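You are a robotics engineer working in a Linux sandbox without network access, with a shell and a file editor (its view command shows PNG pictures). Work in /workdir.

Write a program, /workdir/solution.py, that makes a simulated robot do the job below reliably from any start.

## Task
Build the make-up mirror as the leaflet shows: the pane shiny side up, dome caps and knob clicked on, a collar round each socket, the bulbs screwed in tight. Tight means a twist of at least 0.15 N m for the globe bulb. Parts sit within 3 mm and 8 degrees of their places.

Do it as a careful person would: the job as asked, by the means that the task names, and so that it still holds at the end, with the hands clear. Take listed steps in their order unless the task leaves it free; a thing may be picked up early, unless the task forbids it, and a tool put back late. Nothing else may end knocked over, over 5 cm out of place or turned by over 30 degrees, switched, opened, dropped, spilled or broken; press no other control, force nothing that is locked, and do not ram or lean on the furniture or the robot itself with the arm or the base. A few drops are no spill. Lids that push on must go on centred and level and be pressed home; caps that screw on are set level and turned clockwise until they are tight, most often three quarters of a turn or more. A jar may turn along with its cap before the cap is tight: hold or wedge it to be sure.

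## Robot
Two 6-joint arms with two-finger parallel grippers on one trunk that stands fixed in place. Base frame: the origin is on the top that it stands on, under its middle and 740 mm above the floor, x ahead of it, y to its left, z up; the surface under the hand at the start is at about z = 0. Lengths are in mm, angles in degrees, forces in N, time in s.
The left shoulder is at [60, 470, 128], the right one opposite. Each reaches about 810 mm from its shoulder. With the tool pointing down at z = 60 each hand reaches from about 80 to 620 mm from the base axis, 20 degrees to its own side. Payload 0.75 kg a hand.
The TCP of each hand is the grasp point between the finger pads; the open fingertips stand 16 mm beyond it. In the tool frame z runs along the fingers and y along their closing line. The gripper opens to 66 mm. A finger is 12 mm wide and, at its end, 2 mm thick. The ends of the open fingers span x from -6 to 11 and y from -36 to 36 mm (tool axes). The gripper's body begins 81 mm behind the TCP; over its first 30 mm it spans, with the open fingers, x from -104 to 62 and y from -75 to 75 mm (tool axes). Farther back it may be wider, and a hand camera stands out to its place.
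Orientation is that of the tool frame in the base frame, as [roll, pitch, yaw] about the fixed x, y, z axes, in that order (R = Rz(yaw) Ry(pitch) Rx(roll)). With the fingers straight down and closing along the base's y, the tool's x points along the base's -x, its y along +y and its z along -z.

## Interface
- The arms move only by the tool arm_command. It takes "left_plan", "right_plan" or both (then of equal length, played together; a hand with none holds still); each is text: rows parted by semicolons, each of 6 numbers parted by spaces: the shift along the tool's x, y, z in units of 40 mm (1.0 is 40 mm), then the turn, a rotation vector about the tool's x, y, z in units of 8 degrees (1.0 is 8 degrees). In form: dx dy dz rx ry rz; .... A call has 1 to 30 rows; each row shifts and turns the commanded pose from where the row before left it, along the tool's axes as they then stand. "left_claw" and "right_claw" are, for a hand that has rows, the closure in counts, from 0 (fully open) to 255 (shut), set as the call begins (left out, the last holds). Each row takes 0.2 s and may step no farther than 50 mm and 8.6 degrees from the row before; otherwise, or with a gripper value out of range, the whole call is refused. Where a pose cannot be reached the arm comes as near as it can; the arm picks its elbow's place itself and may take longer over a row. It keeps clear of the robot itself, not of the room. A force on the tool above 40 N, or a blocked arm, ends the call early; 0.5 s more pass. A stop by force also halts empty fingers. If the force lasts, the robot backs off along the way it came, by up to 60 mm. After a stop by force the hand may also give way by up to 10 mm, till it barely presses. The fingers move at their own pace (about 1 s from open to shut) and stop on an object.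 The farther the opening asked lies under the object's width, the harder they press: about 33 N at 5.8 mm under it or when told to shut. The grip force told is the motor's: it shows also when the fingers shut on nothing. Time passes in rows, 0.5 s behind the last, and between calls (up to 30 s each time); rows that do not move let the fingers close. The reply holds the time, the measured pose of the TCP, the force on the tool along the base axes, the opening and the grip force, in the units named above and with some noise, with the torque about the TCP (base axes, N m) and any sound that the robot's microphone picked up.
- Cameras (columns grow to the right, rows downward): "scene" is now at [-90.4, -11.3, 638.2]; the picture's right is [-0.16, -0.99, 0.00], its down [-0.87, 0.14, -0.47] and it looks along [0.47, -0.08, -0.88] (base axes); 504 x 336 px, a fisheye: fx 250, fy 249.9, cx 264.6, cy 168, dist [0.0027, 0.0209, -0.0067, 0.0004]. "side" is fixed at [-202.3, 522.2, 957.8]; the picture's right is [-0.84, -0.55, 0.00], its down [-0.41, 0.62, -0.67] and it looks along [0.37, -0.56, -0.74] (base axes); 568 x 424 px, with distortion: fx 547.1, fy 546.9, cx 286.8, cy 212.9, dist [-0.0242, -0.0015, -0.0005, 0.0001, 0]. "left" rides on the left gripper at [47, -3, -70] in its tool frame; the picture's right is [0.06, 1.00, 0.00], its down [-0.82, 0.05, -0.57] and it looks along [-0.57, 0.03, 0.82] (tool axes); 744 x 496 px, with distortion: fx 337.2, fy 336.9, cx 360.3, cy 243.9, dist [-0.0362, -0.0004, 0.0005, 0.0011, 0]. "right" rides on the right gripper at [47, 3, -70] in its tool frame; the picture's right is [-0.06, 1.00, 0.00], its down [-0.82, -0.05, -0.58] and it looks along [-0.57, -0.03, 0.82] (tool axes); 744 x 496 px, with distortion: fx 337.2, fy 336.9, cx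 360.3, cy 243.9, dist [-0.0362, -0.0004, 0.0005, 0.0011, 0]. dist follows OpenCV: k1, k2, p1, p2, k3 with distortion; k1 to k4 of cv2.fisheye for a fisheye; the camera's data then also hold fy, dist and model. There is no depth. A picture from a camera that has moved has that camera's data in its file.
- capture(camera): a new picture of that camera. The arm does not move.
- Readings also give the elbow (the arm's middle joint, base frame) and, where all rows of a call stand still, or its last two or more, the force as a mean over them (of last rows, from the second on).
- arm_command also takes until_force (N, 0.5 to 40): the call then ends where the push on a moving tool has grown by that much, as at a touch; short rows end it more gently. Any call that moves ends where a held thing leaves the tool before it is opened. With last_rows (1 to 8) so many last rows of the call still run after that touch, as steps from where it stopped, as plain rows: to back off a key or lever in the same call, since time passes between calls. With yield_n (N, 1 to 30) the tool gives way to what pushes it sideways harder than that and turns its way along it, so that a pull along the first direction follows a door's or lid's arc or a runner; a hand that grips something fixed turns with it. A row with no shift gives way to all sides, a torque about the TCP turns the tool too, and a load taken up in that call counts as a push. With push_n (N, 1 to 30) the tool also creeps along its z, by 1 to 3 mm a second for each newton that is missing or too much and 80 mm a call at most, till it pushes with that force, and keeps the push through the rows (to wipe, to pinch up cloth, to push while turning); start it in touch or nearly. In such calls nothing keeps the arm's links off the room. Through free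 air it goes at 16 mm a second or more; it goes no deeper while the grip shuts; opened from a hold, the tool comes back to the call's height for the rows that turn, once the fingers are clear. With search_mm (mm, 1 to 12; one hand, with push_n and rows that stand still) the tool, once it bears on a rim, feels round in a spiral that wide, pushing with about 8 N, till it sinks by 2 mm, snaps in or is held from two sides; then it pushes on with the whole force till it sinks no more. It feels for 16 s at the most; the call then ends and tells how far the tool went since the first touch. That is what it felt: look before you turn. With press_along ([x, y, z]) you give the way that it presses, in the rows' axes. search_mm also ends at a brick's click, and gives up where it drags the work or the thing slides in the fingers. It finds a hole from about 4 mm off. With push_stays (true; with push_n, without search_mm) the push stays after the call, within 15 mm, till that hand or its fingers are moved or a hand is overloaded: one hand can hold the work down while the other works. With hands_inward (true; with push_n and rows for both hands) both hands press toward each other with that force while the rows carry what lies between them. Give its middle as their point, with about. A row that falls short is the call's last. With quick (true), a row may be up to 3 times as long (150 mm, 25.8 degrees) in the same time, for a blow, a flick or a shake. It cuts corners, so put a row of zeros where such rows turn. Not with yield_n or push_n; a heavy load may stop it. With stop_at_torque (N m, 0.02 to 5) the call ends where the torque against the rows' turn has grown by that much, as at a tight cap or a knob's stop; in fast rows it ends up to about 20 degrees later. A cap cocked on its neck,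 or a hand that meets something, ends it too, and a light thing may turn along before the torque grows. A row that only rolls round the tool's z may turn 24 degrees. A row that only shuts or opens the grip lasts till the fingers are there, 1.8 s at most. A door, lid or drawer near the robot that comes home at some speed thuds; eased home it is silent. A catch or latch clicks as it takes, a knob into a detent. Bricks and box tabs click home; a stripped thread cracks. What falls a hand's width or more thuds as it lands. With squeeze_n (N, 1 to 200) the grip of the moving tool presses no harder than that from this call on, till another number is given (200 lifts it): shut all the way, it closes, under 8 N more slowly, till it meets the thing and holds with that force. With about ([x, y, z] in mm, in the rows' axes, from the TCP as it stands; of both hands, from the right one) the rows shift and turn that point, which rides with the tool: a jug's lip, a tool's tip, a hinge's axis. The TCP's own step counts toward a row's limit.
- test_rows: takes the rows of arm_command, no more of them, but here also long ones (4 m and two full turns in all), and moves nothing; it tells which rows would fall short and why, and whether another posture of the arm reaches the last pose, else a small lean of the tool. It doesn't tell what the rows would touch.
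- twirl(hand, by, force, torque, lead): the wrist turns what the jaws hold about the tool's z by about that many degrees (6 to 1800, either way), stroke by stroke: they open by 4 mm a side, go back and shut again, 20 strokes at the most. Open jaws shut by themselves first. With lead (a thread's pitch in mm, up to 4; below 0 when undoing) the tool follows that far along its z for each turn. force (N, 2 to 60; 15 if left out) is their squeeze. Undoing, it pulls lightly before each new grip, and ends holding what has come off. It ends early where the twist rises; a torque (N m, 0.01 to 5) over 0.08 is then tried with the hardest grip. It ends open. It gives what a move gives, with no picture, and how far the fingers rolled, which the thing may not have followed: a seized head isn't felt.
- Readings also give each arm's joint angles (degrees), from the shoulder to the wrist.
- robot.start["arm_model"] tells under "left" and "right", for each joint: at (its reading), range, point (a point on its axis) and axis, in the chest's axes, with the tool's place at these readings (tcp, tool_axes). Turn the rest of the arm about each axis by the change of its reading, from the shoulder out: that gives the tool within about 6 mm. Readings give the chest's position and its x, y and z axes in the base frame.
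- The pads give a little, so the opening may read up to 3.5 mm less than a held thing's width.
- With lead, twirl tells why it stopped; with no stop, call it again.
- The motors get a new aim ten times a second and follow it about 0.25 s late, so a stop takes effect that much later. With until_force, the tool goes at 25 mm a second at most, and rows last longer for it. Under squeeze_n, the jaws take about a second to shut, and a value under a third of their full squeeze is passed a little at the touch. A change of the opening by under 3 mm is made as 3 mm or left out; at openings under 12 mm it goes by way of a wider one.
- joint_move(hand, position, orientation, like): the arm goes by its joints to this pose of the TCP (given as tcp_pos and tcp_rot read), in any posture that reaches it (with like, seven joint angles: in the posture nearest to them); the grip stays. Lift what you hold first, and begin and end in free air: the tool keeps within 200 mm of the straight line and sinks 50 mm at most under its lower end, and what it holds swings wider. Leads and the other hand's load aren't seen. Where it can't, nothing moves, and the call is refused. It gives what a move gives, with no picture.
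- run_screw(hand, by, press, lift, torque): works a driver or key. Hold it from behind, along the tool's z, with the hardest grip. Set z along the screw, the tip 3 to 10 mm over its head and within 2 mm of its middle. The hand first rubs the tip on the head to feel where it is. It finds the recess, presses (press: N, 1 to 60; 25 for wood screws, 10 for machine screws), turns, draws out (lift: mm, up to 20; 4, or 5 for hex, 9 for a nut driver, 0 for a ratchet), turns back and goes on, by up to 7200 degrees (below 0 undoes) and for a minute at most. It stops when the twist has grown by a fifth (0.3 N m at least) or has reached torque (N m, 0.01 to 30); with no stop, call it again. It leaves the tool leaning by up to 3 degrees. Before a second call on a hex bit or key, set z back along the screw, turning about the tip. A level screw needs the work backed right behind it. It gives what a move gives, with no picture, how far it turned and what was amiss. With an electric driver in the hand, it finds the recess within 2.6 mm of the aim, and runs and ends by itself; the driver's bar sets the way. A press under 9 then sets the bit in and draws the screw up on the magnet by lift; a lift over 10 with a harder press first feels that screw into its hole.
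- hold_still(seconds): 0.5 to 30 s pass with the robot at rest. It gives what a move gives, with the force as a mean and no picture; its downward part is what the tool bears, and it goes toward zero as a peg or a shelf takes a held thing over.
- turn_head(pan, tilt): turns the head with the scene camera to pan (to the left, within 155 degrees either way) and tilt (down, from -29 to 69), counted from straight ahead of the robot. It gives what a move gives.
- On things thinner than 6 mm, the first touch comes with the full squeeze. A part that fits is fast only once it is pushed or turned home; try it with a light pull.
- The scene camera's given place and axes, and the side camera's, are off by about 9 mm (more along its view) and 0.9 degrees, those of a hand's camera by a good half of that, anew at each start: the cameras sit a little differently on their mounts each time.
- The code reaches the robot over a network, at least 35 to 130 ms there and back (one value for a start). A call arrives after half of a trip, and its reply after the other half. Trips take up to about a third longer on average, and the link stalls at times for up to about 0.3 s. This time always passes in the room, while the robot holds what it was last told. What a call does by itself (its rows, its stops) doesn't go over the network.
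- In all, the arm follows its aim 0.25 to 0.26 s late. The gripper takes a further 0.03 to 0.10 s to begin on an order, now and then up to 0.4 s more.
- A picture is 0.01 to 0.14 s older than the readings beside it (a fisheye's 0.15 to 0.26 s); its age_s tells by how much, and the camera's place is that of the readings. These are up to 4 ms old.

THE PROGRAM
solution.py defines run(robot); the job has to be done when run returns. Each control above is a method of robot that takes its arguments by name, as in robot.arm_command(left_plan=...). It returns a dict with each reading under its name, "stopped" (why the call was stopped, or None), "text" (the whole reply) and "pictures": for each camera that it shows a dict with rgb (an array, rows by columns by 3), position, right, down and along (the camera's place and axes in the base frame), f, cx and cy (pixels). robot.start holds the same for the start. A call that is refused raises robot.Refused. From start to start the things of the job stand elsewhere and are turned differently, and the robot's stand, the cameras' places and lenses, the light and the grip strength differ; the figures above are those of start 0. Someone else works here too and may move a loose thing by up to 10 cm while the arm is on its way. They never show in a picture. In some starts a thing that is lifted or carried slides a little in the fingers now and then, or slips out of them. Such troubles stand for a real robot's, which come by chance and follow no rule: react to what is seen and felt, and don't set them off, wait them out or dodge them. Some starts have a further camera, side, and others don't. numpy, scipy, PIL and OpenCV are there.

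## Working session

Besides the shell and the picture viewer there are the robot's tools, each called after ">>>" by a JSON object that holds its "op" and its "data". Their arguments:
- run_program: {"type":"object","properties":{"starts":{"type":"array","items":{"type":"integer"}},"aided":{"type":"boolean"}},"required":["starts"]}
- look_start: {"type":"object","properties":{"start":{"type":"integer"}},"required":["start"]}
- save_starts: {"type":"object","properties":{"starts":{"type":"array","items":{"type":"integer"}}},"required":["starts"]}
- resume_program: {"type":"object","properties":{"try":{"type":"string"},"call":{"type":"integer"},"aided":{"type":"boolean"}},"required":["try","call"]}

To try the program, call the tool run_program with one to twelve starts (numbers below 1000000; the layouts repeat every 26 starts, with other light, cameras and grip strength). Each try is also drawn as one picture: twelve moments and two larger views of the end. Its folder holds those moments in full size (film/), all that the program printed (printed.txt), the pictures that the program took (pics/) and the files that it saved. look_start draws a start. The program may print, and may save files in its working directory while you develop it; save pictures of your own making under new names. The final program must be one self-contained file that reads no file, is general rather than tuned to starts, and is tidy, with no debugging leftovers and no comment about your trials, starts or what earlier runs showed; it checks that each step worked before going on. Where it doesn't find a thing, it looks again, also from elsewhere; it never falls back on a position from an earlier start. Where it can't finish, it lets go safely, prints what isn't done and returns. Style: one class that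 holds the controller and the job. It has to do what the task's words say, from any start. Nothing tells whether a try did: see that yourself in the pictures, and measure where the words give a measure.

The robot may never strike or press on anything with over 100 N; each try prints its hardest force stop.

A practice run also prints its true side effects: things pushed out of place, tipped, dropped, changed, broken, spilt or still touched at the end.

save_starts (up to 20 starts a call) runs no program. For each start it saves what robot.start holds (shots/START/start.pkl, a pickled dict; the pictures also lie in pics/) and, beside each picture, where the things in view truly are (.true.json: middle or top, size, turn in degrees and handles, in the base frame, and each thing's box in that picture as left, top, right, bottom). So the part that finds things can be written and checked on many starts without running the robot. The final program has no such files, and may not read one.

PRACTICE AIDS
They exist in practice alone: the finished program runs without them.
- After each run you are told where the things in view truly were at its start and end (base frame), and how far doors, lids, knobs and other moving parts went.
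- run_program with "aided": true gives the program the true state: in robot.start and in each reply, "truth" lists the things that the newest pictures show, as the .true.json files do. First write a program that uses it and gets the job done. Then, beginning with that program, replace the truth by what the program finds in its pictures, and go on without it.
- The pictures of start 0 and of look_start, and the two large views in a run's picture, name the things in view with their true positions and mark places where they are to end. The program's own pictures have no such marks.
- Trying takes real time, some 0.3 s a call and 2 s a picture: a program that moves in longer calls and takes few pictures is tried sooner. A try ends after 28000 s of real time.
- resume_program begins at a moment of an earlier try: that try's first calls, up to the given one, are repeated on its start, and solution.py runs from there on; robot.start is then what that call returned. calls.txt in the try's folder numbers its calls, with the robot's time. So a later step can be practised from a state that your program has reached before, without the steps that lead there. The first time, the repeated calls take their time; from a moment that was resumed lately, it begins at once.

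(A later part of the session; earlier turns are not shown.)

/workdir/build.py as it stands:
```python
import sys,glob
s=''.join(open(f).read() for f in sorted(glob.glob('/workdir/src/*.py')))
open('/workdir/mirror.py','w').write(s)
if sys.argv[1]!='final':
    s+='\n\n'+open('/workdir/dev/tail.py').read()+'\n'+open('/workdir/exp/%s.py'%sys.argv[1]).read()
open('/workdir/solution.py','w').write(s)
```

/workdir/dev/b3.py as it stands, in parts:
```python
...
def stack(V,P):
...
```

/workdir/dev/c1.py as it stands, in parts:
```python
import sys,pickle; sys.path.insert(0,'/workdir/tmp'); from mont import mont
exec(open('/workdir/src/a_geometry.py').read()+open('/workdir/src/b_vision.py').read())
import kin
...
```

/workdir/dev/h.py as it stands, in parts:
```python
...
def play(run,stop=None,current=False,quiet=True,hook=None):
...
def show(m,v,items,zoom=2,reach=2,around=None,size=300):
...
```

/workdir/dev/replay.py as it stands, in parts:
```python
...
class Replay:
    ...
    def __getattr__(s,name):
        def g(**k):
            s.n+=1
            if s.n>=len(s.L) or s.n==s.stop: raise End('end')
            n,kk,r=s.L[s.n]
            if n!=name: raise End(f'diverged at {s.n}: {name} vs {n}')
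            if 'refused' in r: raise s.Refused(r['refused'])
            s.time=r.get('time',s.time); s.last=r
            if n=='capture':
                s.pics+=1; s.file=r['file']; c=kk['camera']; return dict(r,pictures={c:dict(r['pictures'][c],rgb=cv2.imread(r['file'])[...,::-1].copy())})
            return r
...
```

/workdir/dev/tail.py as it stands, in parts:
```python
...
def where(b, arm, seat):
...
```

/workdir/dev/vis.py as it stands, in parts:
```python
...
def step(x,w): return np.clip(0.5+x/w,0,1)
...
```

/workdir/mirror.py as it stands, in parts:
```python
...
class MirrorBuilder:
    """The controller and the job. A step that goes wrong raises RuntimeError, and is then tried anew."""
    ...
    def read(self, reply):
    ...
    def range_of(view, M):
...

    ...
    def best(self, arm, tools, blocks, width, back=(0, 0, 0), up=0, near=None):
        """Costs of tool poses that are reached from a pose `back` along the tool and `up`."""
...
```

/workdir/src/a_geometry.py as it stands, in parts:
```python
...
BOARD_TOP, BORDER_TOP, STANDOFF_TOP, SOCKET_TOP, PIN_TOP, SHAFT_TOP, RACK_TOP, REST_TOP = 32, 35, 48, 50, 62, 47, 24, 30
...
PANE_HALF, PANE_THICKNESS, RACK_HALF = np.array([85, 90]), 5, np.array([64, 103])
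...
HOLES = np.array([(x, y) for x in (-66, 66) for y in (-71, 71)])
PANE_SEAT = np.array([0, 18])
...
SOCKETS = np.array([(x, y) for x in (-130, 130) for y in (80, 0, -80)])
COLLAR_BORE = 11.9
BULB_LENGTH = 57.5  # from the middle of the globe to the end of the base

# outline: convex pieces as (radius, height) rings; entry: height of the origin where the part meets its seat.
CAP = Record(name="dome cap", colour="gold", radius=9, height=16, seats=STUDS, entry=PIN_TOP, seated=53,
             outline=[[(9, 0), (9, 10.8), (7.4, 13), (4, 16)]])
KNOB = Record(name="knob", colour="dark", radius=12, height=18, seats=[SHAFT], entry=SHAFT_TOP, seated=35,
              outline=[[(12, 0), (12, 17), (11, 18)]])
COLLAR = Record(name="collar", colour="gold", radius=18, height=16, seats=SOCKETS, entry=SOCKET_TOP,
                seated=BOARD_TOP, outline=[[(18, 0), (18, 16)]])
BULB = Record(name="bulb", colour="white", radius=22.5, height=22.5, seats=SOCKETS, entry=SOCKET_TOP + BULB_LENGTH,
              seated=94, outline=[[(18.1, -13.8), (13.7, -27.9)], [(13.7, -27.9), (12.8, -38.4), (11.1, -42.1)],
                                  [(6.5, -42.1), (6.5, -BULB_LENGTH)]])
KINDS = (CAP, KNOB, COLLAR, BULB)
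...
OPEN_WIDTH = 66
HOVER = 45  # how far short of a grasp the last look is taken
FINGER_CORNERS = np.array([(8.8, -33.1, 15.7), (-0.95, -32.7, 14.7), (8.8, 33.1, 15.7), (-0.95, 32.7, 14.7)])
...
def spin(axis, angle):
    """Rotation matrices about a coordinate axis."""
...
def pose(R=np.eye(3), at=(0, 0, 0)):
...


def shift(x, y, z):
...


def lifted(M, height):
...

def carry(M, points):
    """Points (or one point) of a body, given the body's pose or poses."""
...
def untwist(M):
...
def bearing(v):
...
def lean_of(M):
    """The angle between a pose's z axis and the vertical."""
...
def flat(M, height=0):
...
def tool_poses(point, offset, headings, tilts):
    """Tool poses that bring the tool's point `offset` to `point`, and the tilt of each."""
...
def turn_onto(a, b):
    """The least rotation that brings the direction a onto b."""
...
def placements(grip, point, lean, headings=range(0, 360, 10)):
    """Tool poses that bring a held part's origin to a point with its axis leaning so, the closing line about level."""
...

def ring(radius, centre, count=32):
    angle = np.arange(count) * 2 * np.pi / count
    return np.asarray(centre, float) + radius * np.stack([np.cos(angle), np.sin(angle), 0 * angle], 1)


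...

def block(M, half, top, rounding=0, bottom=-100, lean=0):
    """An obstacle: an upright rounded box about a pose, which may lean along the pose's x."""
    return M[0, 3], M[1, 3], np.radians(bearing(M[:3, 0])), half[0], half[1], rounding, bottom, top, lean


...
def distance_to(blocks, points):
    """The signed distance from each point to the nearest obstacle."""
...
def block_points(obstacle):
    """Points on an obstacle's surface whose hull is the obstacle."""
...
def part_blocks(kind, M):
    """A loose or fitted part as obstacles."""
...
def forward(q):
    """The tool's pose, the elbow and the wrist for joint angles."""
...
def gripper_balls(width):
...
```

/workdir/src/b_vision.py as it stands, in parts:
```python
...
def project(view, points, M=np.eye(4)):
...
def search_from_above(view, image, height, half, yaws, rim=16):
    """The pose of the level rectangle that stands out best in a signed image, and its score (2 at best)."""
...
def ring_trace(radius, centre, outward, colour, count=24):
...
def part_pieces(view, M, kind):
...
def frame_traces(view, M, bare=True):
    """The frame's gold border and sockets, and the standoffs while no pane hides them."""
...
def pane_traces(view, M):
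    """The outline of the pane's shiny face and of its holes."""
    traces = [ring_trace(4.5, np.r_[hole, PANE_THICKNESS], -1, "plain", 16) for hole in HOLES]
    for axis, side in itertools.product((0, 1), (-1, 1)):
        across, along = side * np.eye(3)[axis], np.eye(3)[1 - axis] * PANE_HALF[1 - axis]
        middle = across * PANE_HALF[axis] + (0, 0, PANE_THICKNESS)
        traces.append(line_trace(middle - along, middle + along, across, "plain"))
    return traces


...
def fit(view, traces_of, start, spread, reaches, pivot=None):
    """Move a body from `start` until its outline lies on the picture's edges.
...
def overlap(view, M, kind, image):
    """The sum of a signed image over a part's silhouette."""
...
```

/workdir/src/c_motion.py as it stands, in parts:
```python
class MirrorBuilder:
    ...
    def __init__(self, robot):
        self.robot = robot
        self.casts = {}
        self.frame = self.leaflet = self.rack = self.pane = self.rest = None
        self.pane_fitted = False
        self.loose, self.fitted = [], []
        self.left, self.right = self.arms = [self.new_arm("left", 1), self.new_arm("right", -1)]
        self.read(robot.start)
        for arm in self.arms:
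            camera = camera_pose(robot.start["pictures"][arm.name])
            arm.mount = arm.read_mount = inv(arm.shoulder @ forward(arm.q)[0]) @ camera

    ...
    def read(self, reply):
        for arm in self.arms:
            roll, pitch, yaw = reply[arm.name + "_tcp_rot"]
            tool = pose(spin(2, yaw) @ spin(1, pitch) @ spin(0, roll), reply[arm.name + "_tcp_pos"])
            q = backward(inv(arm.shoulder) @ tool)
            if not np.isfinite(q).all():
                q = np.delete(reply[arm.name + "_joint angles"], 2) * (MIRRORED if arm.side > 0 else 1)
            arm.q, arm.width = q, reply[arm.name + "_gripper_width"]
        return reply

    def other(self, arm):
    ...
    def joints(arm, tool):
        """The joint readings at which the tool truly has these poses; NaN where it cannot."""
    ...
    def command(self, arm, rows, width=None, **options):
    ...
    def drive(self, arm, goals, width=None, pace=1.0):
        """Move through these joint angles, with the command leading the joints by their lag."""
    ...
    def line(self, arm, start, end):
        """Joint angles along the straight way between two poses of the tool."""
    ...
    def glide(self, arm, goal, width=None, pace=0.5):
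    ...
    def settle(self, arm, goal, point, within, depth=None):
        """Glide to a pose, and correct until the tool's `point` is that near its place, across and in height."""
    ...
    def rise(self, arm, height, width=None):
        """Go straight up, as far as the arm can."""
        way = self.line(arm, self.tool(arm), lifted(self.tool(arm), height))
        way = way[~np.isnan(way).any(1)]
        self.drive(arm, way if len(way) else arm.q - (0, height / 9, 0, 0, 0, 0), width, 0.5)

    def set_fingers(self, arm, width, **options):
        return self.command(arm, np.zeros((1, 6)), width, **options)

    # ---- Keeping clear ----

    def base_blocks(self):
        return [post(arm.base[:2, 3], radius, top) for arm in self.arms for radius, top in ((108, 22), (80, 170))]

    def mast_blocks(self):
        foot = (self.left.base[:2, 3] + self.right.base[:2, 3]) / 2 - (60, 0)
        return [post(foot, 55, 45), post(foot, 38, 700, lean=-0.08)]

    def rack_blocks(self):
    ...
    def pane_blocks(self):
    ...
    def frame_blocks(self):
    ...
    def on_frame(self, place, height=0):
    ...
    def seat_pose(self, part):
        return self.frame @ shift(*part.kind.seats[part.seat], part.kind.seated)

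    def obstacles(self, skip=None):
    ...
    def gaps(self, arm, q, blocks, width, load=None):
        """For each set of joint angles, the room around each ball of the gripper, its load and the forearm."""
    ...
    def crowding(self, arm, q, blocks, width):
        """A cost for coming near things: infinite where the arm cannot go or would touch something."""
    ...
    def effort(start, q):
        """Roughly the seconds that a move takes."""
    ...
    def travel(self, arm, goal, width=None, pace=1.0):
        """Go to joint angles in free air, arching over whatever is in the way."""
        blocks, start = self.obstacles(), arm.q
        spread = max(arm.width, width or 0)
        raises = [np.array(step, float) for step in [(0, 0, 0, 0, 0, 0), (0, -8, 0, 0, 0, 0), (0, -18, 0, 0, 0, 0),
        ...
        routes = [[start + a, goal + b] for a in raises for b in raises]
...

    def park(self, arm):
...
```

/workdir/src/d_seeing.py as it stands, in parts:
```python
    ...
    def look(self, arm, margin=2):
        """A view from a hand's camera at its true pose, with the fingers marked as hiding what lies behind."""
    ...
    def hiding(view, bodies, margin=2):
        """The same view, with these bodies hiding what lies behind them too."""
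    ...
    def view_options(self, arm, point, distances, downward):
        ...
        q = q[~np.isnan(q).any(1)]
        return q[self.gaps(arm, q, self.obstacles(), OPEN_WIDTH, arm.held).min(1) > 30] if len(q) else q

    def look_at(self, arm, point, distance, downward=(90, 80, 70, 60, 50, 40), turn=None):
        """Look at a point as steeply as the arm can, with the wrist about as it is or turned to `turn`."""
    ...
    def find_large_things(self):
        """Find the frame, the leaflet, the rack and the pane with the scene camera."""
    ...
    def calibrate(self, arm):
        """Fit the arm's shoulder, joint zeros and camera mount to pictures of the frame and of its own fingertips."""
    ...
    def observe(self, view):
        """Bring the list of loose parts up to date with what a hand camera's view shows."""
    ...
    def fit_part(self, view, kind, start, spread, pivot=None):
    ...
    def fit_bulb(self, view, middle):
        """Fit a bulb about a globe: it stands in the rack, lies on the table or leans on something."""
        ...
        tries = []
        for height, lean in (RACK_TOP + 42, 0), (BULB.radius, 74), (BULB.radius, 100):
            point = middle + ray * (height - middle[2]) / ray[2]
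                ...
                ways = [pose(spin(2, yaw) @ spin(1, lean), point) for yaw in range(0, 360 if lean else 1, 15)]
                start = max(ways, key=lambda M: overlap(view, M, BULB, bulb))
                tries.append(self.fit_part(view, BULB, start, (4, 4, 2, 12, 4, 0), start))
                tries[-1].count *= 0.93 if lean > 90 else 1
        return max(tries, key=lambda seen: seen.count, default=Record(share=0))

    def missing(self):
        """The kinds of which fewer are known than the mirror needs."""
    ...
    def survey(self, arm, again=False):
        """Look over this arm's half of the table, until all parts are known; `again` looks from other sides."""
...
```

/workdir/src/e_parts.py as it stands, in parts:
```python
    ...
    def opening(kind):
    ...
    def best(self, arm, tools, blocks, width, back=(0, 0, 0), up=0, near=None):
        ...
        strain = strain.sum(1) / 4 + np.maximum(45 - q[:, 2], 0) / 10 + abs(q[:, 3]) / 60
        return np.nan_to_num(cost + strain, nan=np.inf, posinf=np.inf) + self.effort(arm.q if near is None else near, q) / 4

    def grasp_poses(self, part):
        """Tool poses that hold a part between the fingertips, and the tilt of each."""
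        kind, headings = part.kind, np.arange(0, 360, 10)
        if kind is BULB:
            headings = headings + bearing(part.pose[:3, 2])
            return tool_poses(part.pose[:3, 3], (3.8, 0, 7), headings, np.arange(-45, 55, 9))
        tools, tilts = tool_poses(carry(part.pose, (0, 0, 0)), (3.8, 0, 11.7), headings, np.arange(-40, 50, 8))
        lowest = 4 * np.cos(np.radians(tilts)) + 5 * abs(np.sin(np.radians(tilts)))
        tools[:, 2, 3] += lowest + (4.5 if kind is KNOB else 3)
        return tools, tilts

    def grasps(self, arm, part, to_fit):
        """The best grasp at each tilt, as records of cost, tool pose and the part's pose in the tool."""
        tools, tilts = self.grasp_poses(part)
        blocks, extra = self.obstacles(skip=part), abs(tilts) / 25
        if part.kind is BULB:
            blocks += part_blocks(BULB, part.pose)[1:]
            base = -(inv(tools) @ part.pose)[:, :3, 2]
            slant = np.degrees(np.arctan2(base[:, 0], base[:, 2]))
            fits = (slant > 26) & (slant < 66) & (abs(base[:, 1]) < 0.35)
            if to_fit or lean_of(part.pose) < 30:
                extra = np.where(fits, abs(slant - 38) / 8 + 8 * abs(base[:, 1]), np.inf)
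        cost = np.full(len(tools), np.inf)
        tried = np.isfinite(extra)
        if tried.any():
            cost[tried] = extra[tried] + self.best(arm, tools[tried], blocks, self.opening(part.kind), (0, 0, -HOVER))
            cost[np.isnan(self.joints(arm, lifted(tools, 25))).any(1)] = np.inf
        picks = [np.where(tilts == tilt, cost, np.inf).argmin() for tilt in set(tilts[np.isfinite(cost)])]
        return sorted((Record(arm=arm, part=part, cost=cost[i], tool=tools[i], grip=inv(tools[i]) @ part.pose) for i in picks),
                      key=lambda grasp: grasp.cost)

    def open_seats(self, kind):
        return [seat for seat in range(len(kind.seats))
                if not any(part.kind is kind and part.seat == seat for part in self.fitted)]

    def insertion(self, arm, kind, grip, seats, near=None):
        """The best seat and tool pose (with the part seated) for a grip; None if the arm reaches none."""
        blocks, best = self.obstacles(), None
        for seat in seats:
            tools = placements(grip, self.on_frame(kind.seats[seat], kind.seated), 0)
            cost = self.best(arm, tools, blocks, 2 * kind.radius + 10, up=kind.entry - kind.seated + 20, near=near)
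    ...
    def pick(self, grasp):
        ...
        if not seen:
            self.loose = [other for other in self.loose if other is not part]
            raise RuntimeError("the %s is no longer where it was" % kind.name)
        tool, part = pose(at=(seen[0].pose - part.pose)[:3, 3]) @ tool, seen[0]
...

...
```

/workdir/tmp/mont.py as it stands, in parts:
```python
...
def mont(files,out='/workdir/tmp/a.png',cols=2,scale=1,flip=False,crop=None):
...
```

```bash
cd /workdir && python - <<'E'
s=open('dev/replay.py').read()
s=s.replace("""            n,kk,r=s.L[s.n]
""","""            n,kk,r=s.L[s.n]
            if name=='arm_command' and n=='capture': s.n-=1; return s.cmd
            while name=='capture' and n=='arm_command' and s.n+1<len(s.L): s.n+=1; s.cmd=r; n,kk,r=s.L[s.n]
            if n=='arm_command': s.cmd=r
""")
open('dev/replay.py','w').write(s)
E
cd dev; cat > d7.py <<'E'
from h import *
ims=[]
def hook(m,box):
    o=m.MirrorBuilder.observe; box.best=(1e9,None)
    def o2(s,v):
        o(s,v); at=m.project(v,s.pane[:3,3]); d=norm(at-(372,120))
        if d<box.best[0] and m.carry(inv(v.pose),s.pane[:3,3])[2]>0: box.best=(d,v)
    m.MirrorBuilder.observe=o2
for run in ('012_start6','012_start17','009_start11','009_start24'):
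    x=play(run,current=run<'x' and run[:3]=='012',hook=hook,stop=50); m,b,v=x.m,x.b,x.best[1]
    if v is None: continue
    rs=[m.fit(v,m.pane_traces,b.pane@m.pose(m.spin(2,a)),(20,20,1,0,0,5),(24,16,10,6,4,2,2)) for a in (0,90)]
    s=max(rs,key=lambda r:r.count); print(run,b.pane[:3,3],s.pose[:3,3],m.bearing(s.pose[:3,0]),[(r.count,round(r.share,2)) for r in rs],b.range_of(v,s.pose))
    ims.append(show(m,v,[(m.pane_traces,s.pose)],around=s.pose[:3,3],size=270))
mont(ims)
E
python d7.py
```

```text
012_start6 [416. 344.  30.] [419.33 347.66  30.28] -73.79034542024839 [(np.int64(106), np.float64(0.73)), (np.int64(64), np.float64(0.44))] 384.633232113787
009_start11 [428. 384.  30.] [440.1  381.71  29.96] 81.98271807789578 [(np.int64(65), np.float64(0.35)), (np.int64(168), np.float64(0.91))] 375.50076516702825
009_start24 [468. 484.  30.] [478.05 479.15  30.28] 97.27607013045481 [(np.int64(64), np.float64(0.42)), (np.int64(154), np.float64(0.9))] 372.8962462168135
```

View /workdir/tmp/a.png

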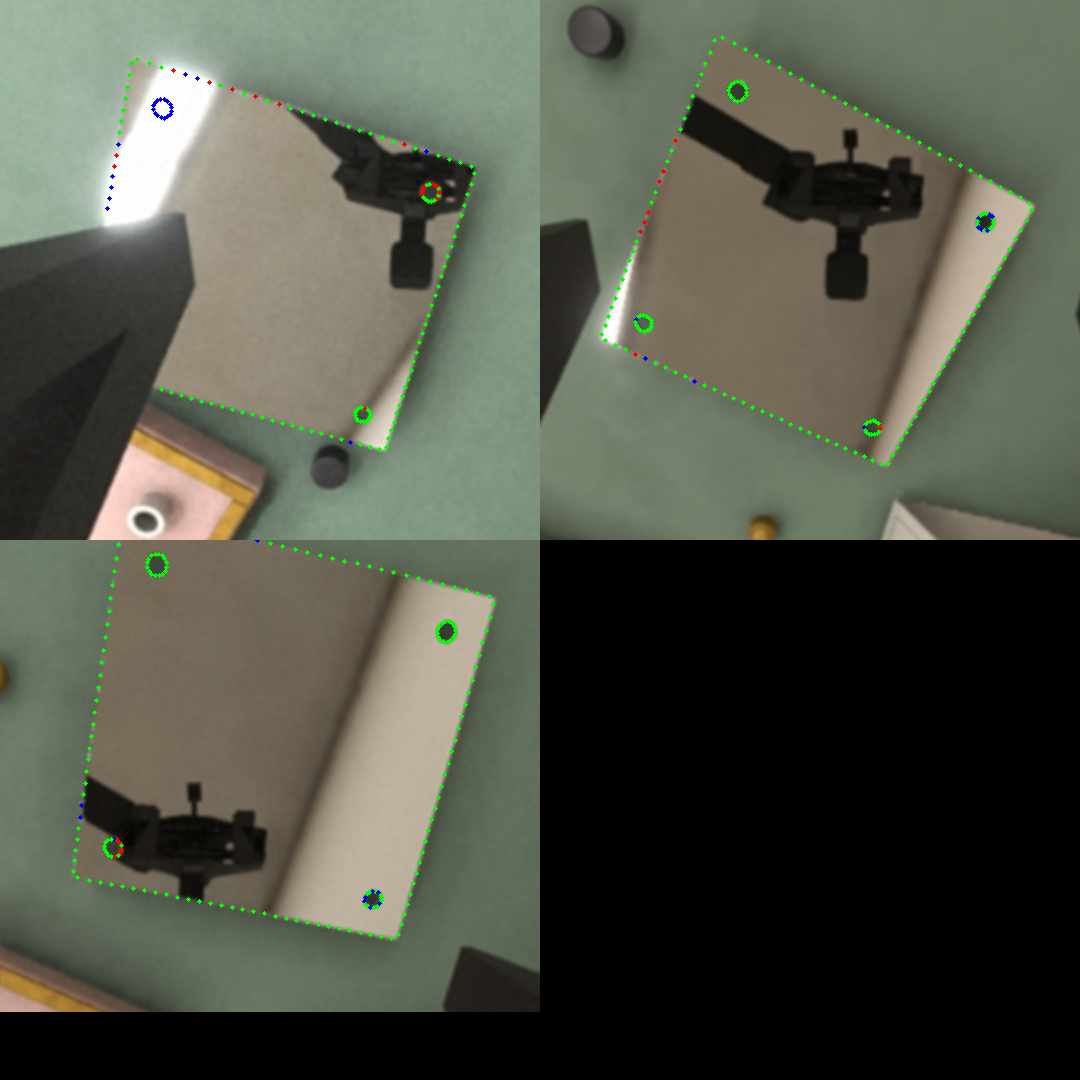

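```bash
cd /workdir && python - <<'E'
import re
def sub(f,a,b):
    s=open('src/'+f).read(); assert a in s,(f,a); open('src/'+f,'w').write(s.replace(a,b))
sub('a_geometry.py',"seated=94,","seated=91,")
sub('a_geometry.py',"COLLAR_BORE = 11.9\n","COLLAR_BORE = 11.9\nLYING_LEAN, THREAD_PITCH, THREAD_LENGTH = 74, 2.8, 8.4\nTIGHT = 0.3  # N m as read: the 0.15 that is asked, the wrist's friction and a margin\n")
sub('a_geometry.py',"def ring(radius",'''def pane_hold(edge, slew, flip, tilt=0, width=PANE_THICKNESS, depth=28):
    """The tool pose in which the lower finger, `depth` from its tip, lies at a point of the pane's lower edge.

    edge: a pose at that point with x into the pane; slew: the fingers' angle from x; flip: the camera's side.
    """
    along, up = spin(2, slew)[:, 0], np.array([0, 0, flip])
    R = np.stack([np.cross(up, along), up, along], 1)
    return edge @ pose(spin(1, tilt)) @ pose(R, R @ (-4, 0, depth - 16) + (0, 0, width / 2))


def hinged(edge, distance, tilt):
    """An edge of the pane, raised by tilting the pane about a line that far from it."""
    return edge @ pose(spin(1, tilt), (distance, 0, 0)) @ shift(-distance, 0, 0)


def ring(radius''')
sub('b_vision.py','''    """The outline of the pane's shiny face and of its holes."""
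    traces = [ring_trace(4.5, np.r_[hole, PANE_THICKNESS], -1, "plain", 16) for hole in HOLES]
''','''    """The outline of the pane and of its holes."""
    eye = carry(inv(M), view.pose[:3, 3])
    traces = [ring_trace(4.5, np.r_[hole, PANE_THICKNESS], -1, None, 12) for hole in HOLES]
''')
sub('b_vision.py',"middle = across * PANE_HALF[axis] + (0, 0, PANE_THICKNESS)","middle = across * PANE_HALF[axis] + (0, 0, PANE_THICKNESS * (eye @ across < PANE_HALF[axis]))")
sub('c_motion.py',"        self.loose, self.fitted = [], []\n","""        self.loose, self.fitted = [], []
        self.snapped = False
        self.unrest, self.dice = 0, np.random.default_rng(0)  # after troubles, plans are varied at random
""")
sub('c_motion.py',"""            arm.q, arm.width = q, reply[arm.name + "_gripper_width"]
""","""            arm.q, arm.width = q, reply[arm.name + "_gripper_width"]
        self.snapped |= "snap" in str(reply.get("heard"))
""")
sub('c_motion.py',"""    # ---- Keeping clear ----
""",'''    def press(self, arm, force, rows, **options):
        """Creep straight down until the tool pushes with this force."""
        down = [float(v) for v in -self.tool(arm)[2, :3]]
        return self.command(arm, np.zeros((rows, 6)), push_n=force, press_along=down, **options)

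    def load_pose(self, arm):
        return self.tool(arm) @ arm.held.grip

    # ---- Keeping clear ----

    def arm_blocks(self, arm):
        """The hand and the forearm as obstacles to the other arm."""
        tool, elbow, wrist = forward(arm.q + arm.offset)
        balls = [(carry(tool, (0, 0, -25)), 50), (carry(tool, (-20, 0, -105)), 90), (wrist, 55), ((wrist + elbow) / 2, 70)]
        return [block(pose(at=at), (0, 0), at[2] + radius, radius, at[2] - radius)
                for point, radius in balls for at in [carry(arm.base, point)]]
''')
sub('c_motion.py',"        blocks, start = self.obstacles(), arm.q\n","        blocks, start = self.obstacles() + self.arm_blocks(self.other(arm)), arm.q\n")
sub('c_motion.py',"part.kind.seats[part.seat], part.kind.seated)","part.kind.seats[part.seat], part.height)")
sub('d_seeing.py',"""        return q[self.gaps(arm, q, self.obstacles(), OPEN_WIDTH, arm.held).min(1) > 30] if len(q) else q
""","""        blocks = self.obstacles() + self.arm_blocks(self.other(arm))
        return q[self.gaps(arm, q, blocks, OPEN_WIDTH, arm.held).min(1) > 30] if len(q) else q
""")
sub('d_seeing.py',"""                start = max(ways, key=lambda M: overlap(view, M, BULB, bulb))
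""","""                start = max(ways, key=lambda M: overlap(view, M, BULB, bulb))
                ways = [pose(spin(2, yaw) @ start[:3, :3], point) for yaw in (0, -5, 5)]
                start = max(ways, key=lambda M: overlap(view, M, BULB, bulb))
""")
sub('d_seeing.py',"(BULB.radius, 74)","(BULB.radius, LYING_LEAN)")
s=open('src/e_parts.py').read()
s=s[:s.index("    def grasp_poses")]
s=s.replace("        return np.nan_to_num(cost + strain,","        strain = strain + self.unrest * self.dice.random(len(q))\n        return np.nan_to_num(cost + strain,")
s+='''    def grasp_poses(self, part):
        """Tool poses that hold a part between the fingertips, and the tilt of each."""
        kind, upright = part.kind, part.pose[2, 2]
        headings = bearing(part.pose[:3, 2]) + np.arange(0, 360, 10)
        if kind is BULB:
            return tool_poses(part.pose[:3, 3], (3.8, 0, 7), headings, np.arange(-45, 55, 9))
        if abs(upright) < 0.85:
            return tool_poses(carry(part.pose, (0, 0, 9.5)), (3.8, 0, 11.7), headings[::18], np.arange(-48, 50, 8))
        foot = carry(part.pose, (0, 0, kind.height * (upright < 0)))
        tools, tilts = tool_poses(foot, (3.8, 0, 11.7), headings, np.arange(-48, 50, 8))
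        tools[:, 2, 3] += 4 * np.cos(np.radians(tilts)) + 5 * abs(np.sin(np.radians(tilts))) + (4.5 if kind is KNOB else 3)
        return tools, tilts

    def grasps(self, arm, part, to_fit):
        """The best grasp at each tilt, as records of cost, tool pose and the part's pose in the tool."""
        tools, tilts = self.grasp_poses(part)
        blocks, extra = self.obstacles(skip=part), abs(tilts) / (12 if part.kind is COLLAR else 25)
        if part.kind is BULB:
            blocks += part_blocks(BULB, part.pose)[1:]
            base = -(inv(tools) @ part.pose)[:, :3, 2]
            slant = np.degrees(np.arctan2(base[:, 0], base[:, 2]))
            fits = (slant > 26) & (slant < 60) & (abs(base[:, 1]) < 0.35)
            extra = np.where(abs(base[:, 1]) < 0.35, extra, np.inf)
            if to_fit or lean_of(part.pose) < 30:
                extra = np.where(fits, abs(slant - 38) / 8 + 8 * abs(base[:, 1]), np.inf)
        cost = np.full(len(tools), np.inf)
        tried = np.isfinite(extra)
        if tried.any():
            cost[tried] = extra[tried] + self.best(arm, tools[tried], blocks, self.opening(part.kind), (0, 0, -HOVER))
            cost[np.isnan(self.joints(arm, lifted(tools, 25))).any(1)] = np.inf
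        picks = [np.where(tilts == tilt, cost, np.inf).argmin() for tilt in set(tilts[np.isfinite(cost)])]
        return sorted((Record(arm=arm, part=part, cost=cost[i], tool=tools[i], grip=inv(tools[i]) @ part.pose) for i in picks),
                      key=lambda grasp: grasp.cost)

    def open_seats(self, kind):
        return [seat for seat in range(len(kind.seats))
                if not any(part.kind is kind and part.seat == seat for part in self.fitted)]

    def insertion(self, arm, kind, grip, near=None):
        """The best open seat and the tool pose with the part in it; None if the arm reaches none with this grip."""
        if grip[2, 2] > -0.45:
            return None
        blocks, places = self.obstacles(), []
        for seat in self.open_seats(kind):
            tools = placements(grip, self.on_frame(kind.seats[seat], kind.seated + THREAD_LENGTH * (kind is BULB)), 0)
            cost = self.best(arm, tools, blocks, 2 * kind.radius + 10, up=kind.entry - kind.seated + 20, near=near)
            places.append(Record(cost=cost.min(), tool=tools[cost.argmin()], seat=seat))
        return cheapest(places)

    def direct_plan(self, arm, part, limit=np.inf):
        """The best grasp from which the same arm can fit the part; None if there is none under the limit."""
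        best = None
        for grasp in self.grasps(arm, part, True)[:8]:
            if grasp.cost < limit:
                place = self.insertion(arm, part.kind, grasp.grip, self.joints(arm, grasp.tool))
                if place and grasp.cost + place.cost < limit:
                    limit = grasp.cost + place.cost
                    best = Record(cost=limit, grasp=grasp, lay=None)
        return best

    def resting_places(self, part, lean):
        """Free places on the table from which an arm could fit the part, were it laid there leaning so."""
        kind, blocks = part.kind, self.obstacles(skip=part)
        height = kind.radius if lean else 0
        spots = np.array([(x, y, 8) for x in range(90, 600, 20) for y in range(-420, 421, 20)], float)
        room = distance_to(blocks, spots) - kind.radius
        places = []
        for arm in self.arms:
            seats = np.array([self.on_frame(kind.seats[seat]) for seat in self.open_seats(kind)])
            if norm((seats - arm.base[:3, 3])[:, :2], axis=1).min() > 700:
                continue
            reach = np.array([norm(spots[:, :2] - each.base[:2, 3], axis=1) for each in self.arms])
            awkward = np.maximum(reach - 480, 0).sum(0) / 80 + np.maximum(300 - reach, 0).sum(0) / 40 + 30 / np.maximum(room, 1)
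            awkward[room < 16] = np.inf
            for _ in range(7):
                if np.isfinite(awkward.min()):
                    spot = spots[awkward.argmin()]
                    awkward[norm(spots - spot, axis=1) < 55] = np.inf
                    outward = bearing(spot - arm.base[:3, 3])
                    for turn in (180, 135, 225, 90, 270) if lean else (0,):
                        M = pose(spin(2, outward + turn) @ spin(1, lean), (spot[0], spot[1], height))
                        if kind is not BULB or distance_to(blocks, carry(M, [(0, 0, -32), (0, 0, -55)])).min() > 24:
                            places.append(Record(arm=arm, kind=kind, pose=M))
        return places

    def laying(self, arm, part, grip, places, near=None):
        """The best tool pose in which to lay a held part down at one of these places, with what fitting costs from there."""
        blocks, lays = self.obstacles(skip=part), []
        for place in places:
            lean = lean_of(place.pose)
            tools = placements(grip, place.pose[:3, 3], lean)
            if lean:
                turn = bearing(place.pose[:3, 2]) - bearing(tools[0, :3, :3] @ grip[:3, 2])
                tools = placements(grip, place.pose[:3, 3], lean, [turn])
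            cost = self.best(arm, tools, blocks, 2 * part.kind.radius + 10, up=40, near=near)
            lays.append(Record(cost=cost.min(), tool=tools[cost.argmin()], place=place))
        lays = sorted((lay for lay in lays if np.isfinite(lay.cost)), key=lambda lay: lay.cost)
        known, self.loose = self.loose, [other for other in self.loose if other is not part]
        for lay in lays:
            if not hasattr(lay.place, "onward"):
                plan = self.direct_plan(lay.place.arm, lay.place)
                lay.place.onward = plan.cost if plan else np.inf
            lay.cost += lay.place.onward
        self.loose = known
        return cheapest(lays)

    def relay_places(self, part):
        """Bulbs are laid down lying and other parts upright, or on their side if they are upside down."""
        return self.resting_places(part, LYING_LEAN if part.kind is BULB else 90 * (part.pose[2, 2] < -0.5))

    def relay_plan(self, parts):
        """The best way to move a part to where an arm can take it and fit it."""
        plans, places = [], {}
        for part in parts:
            for arm in self.arms:
                for grasp in self.grasps(arm, part, False)[:12 if abs(part.pose[2, 2]) < 0.85 or part.pose[2, 2] < 0 else 6]:
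                    if grasp.cost + RELAY_COST < min((plan.cost for plan in plans), default=np.inf):
                        key = part.pose[2, 2] < -0.5
                        places[key] = places.get(key) or self.relay_places(part)
                        lay = self.laying(arm, part, grasp.grip, places[key], self.joints(arm, grasp.tool))
                        if lay:
                            plans.append(Record(cost=grasp.cost + lay.cost + RELAY_COST, grasp=grasp, lay=lay))
        return cheapest(plans)

    def plan(self, kind):
        """Which part of a kind to take next and how, and where to lay it down if it has to change hands or grips."""
        parts, best = [part for part in self.loose if part.kind is kind], None
        for part, arm in itertools.product(parts, self.arms):
            best = self.direct_plan(arm, part, best.cost if best else np.inf) or best
        if best is None or best.cost > RELAY_COST + 6:
            best = cheapest([plan for plan in (best, self.relay_plan(parts)) if plan])
        if best is None:
            raise RuntimeError("no way is found to take a %s and fit it" % kind.name)
        return best

    # ---- Handling the small parts ----

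    def forget(self, part):
        self.loose = [other for other in self.loose if other is not part]

    def track(self, view, kind, starts, spread, pivot=None):
        """The best fit of a part from several starts, trying no more once one fits well."""
        best = Record(count=-1)
        for start in starts:
            seen = self.fit_part(view, kind, start, spread, pivot)
            best = seen if seen.count > best.count else best
            if best.share > 0.8:
                break
        return best

    def find_again(self, view, part):
        """The record of a loose part, renewed from a close view."""
        kind, part.doubt = part.kind, np.inf
        self.observe(view)
        for new in self.loose:
            if new.kind is kind and new.doubt < 500 and norm((new.pose - part.pose)[:3, 3]) < 25:
                return new
        if any(other is part for other in self.loose):
            seen = self.fit_bulb(view, part.pose[:3, 3]) if kind is BULB else self.fit_part(view, kind, part.pose, (4, 4, 2, 5, 5, 0))
            if seen.share > 0.6 and seen.whole > 0.4:
                part.pose, part.doubt = seen.pose, 500
                return part
        self.forget(part)
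        raise RuntimeError("the %s is no longer where it was" % kind.name)

    def pick(self, grasp):
        """Look at the part from close by, take it and lift it; false if it lies otherwise than the plan had it."""
        arm, tool, kind = grasp.arm, grasp.tool, grasp.part.kind
        width, planned = self.opening(kind), grasp.part.pose
        self.park(self.other(arm))
        self.travel(arm, self.joints(arm, tool @ shift(0, 0, -HOVER)), width)
        part = self.find_again(self.look(arm), grasp.part)
        tool = pose(at=(part.pose - planned)[:3, 3]) @ tool
        free = np.isfinite(self.crowding(arm, self.joints(arm, tool[None]), self.obstacles(skip=part), width)[0])
        if not free or part.pose[:3, 2] @ planned[:3, 2] < np.cos(np.radians(9)):
            return False
        point = carry(inv(tool), part.pose[:3, 3])
        self.settle(arm, tool @ shift(0, 0, -20), point, 2.5, 4)
        self.settle(arm, tool, point, 1.3)
        grip = inv(self.tool(arm)) @ part.pose
        self.set_fingers(arm, 0, squeeze_n=FULL_SQUEEZE)
        self.forget(part)
        if not self.holds(arm, kind):
            closed_to = arm.width
            self.set_fingers(arm, width)
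            raise RuntimeError("the fingers closed to %.0f mm, not on the %s" % (closed_to, kind.name))
        grip[1, 3] -= carry(grip, (0, 0, 0 if kind is BULB else 8))[1]
        arm.held = Record(kind=kind, grip=grip)
        self.rise(arm, 55)
        return True

    @staticmethod
    def holds(arm, kind):
        return abs(arm.width - (2 * kind.radius if kind else PANE_THICKNESS) + 1.5) < (4.5 if kind else 2.5)

    def measure_grip(self, arm, view):
        """Find how the held part lies in the fingers now; gives the pieces of its body."""
        kind = arm.held.kind
        if not self.holds(arm, kind):
            raise RuntimeError("the %s has slipped out" % kind.name)
        start = view.tool @ arm.held.grip
        pivot = pose(view.tool[:3, :3], carry(start, (0, 0, 0 if kind is BULB else 8)))
        slides = [(0, 0, 0), (0, 0, 4), (4, 0, 0), (-4, 0, 0), (0, 12, 0), (0, -12, 0), (0, 0, -4), (0, 25, 0), (0, -25, 0)]
        starts = [pivot @ pose(spin(1, turn), (x, 0, z)) @ inv(pivot) @ start for x, turn, z in slides]
        seen = self.track(view, kind, starts, (3, 0.7, 3, 6, 10, 6) if kind is BULB else (2, 0.5, 2, 1, 4, 0), pivot)
        if seen.share < 0.5:
            raise RuntimeError("the %s is not seen well in the fingers" % kind.name)
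        arm.held.grip = inv(view.tool) @ seen.pose
        return self.bodies(view, kind, seen.pose)

    @staticmethod
    def bodies(view, kind, M):
        return [carry(M, piece) for piece in part_pieces(view, M, kind)]

    def measure_frame(self, view, bodies=()):
        """The frame's pose as this view has it. The pose that is kept follows it over the table."""
        bodies = list(bodies) + [block_points(obstacle) for obstacle in self.pane_blocks()]
        bodies += [body for part in self.fitted if part.kind is BULB for body in self.bodies(view, BULB, self.seat_pose(part))]
        view, bare = self.hiding(view, bodies), not self.pane_fitted
        seen = fit(view, lambda v, M: frame_traces(v, M, bare), self.frame, (3, 3, 0.7, 0.15, 0.15, 0.6), (12, 7, 4, 2, 2))
        if seen.count < 20 or seen.share < 0.5:
            raise RuntimeError("the frame is not where it was")
        self.place_frame(seen.pose)
        return seen.pose

    def place_frame(self, M):
        self.frame = flat(M)
        if self.pane_fitted:
            self.pane = self.frame @ shift(*PANE_SEAT, STANDOFF_TOP)

    def aim(self, arm, place):
        """Measure both the frame and the grip over a seat, and give the tool pose with the part at the seat's entry."""
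        kind, view = arm.held.kind, self.look(arm)
        frame = self.measure_frame(view, self.measure_grip(arm, view))
        R = turn_onto(place.tool[:3, :3] @ arm.held.grip[:3, 2], frame[:3, 2]) @ place.tool[:3, :3]
        return pose(R, carry(frame, np.r_[kind.seats[place.seat], kind.entry]) - R @ arm.held.grip[:3, 3])

    def let_go(self, arm):
        """Open the fingers, rise, and look back."""
        self.set_fingers(arm, 2 * arm.held.kind.radius + 12)
        arm.held = None
        self.rise(arm, HOVER)
        return self.look(arm)

    def insert(self, arm, place):
        """Bring the held part into its seat; caps and the knob are pressed until they click."""
        kind = arm.held.kind
        hover = lifted(place.tool, kind.entry + 20 - (place.tool @ arm.held.grip)[2, 3])
        self.travel(arm, self.joints(arm, hover))
        entry = self.aim(arm, place)
        if norm(untwist(inv(lifted(entry, 20)) @ self.tool(arm)) * (1, 1, 1, 2, 2, 2)) > 8:
            self.glide(arm, lifted(entry, 15))
            entry = self.aim(arm, place)
        point, self.snapped = arm.held.grip[:3, 3], False
        self.settle(arm, lifted(entry, 1.8), point, 0.5, 1)
        self.glide(arm, lifted(entry, -2), pace=0.05)
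        self.press(arm, 3, 10 if kind is COLLAR else 5)
        if self.load_pose(arm)[2, 3] > carry(entry, point)[2] - 2.5:
            self.press(arm, 4, 5, search_mm=4)
        if self.load_pose(arm)[2, 3] > carry(entry, point)[2] - 2.5 and not self.snapped:
            raise RuntimeError("the %s does not enter its seat" % kind.name)
        if kind is CAP or kind is KNOB:
            for force in 18, 28:
                if not self.snapped:
                    self.press(arm, force, 10)
            self.press(arm, 1, 8)
        self.inspect(self.let_go(arm), kind, place.seat)

    def inspect(self, view, kind, seat):
        """Record a part as fitted if it is seen, or was heard, to be in its seat."""
        part = Record(kind=kind, seat=seat, height=kind.seated)
        frame = self.measure_frame(view, self.bodies(view, kind, self.seat_pose(part)))
        seated = frame @ shift(*kind.seats[seat], kind.seated)
        leeway = THREAD_LENGTH * (kind is BULB)
        seen = self.track(view, kind, [lifted(seated, leeway + up) for up in (0, 5, 11)], (1, 1, 3, 4, 4, 0))
        off = (seen.pose - seated)[:3, 3]
        in_seat = seen.share > 0.5 and norm(off[:2]) < 2.5 + leeway / 2 and off[2] < leeway + 2.5 and lean_of(seen.pose) < 7
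        if self.snapped if kind is CAP or kind is KNOB else in_seat:
            part.height += leeway
            self.fitted.append(part)
            return
        if seen.share > 0.6:
            self.loose.append(Record(kind=kind, pose=seen.pose, doubt=500))
        raise RuntimeError("the %s is not home in its seat" % kind.name)

    def lay_down(self, arm, lay):
        """Set the held part down on the table, once the place is seen to be free."""
        kind, target = arm.held.kind, lay.place.pose
        self.travel(arm, self.joints(arm, lifted(lay.tool, 40)))
        view = self.look(arm)
        self.observe(self.hiding(view, self.measure_grip(arm, view), 6))
        if distance_to(self.obstacles(), target[None, :3, 3])[0] < kind.radius + 6:
            raise RuntimeError("the place for the %s is taken" % kind.name)
        point = arm.held.grip[:3, 3]
        R = turn_onto(lay.tool[:3, :3] @ arm.held.grip[:3, 2], target[:3, 2]) @ lay.tool[:3, :3]
        tool = pose(R, target[:3, 3] - R @ point)
        self.settle(arm, lifted(tool, 4), point, 3, 1.5)
        self.press(arm, 1.5, 4)
        part = Record(kind=kind, pose=pose(target[:3, :3], np.r_[self.load_pose(arm)[:2, 3], target[2, 3]]), doubt=500)
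        self.loose.append(part)
        self.find_again(self.let_go(arm), part)

'''
open('src/e_parts.py','w').write(s)
sub('a_geometry.py',"HOVER = 45 ","FULL_SQUEEZE = 200\nRELAY_COST = 3  # what laying a part down on the way adds to the cost of a plan\nHOVER = 45 ")
sub('a_geometry.py',"def block(M,",'''def cheapest(options):
    return min((option for option in options if np.isfinite(option.cost)), key=lambda option: option.cost, default=None)


def block(M,''')
sub('d_seeing.py',"                self.loose = [other for other in self.loose if other is not part]\n","                self.forget(part)\n")
E
cat > src/f_bulbs.py <<'E'
    # ---- Screwing the bulbs in ----

    def upright(self, arm, point):
        """Joint angles with the fingers round a globe at this point, leaning as little as the reach allows."""
        tools, leans = tool_poses(point, (0, 0, 4), [bearing(point - arm.base[:3, 3])], np.arange(0, 25.))
        q = self.joints(arm, tools)
        first = np.isfinite(q).all(1).argmax()
        return q[first], leans[first]

    def screwing_stance(self, part):
        """The arm that can turn a bulb best, and the least and most roll of its wrist that are free there."""
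        rolls, stances = np.arange(-160, 161, 10), []
        for arm in self.arms:
            q, lean = self.upright(arm, self.seat_pose(part)[:3, 3])
            q = np.c_[np.tile(q[:5], (len(rolls), 1)), rolls]
            free = np.isfinite(self.crowding(arm, q, self.obstacles(skip=part), 58))
            run = max(np.split(rolls, np.nonzero(~free)[0]), key=len)
            run = run[np.isin(run, rolls[free])]
            if len(run) > 5:
                cost = lean + 100 / len(run) + max(45 - q[0, 2], 0) / 10 + self.effort(arm.q, q).min() / 4
                stances.append(Record(cost=cost, arm=arm, least=run[0], most=run[-1]))
        if not stances:
            raise RuntimeError("no hand has room to turn the bulb")
        return cheapest(stances)

    def measure_globe(self, arm, part):
        """Where the globe of a bulb in a socket is; its height is recorded."""
        view = self.look(arm)
        frame = self.measure_frame(view)
        start = frame @ shift(*SOCKETS[part.seat], part.height)
        seen = max((fit(view, globe_traces, lifted(start, up), (2, 2, 4, 0, 0, 0), (10, 6, 3, 2, 2)) for up in (0, -4, -8)),
                   key=lambda result: result.count)
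        if seen.share < 0.5 or norm((seen.pose - start)[:2, 3]) > 8:
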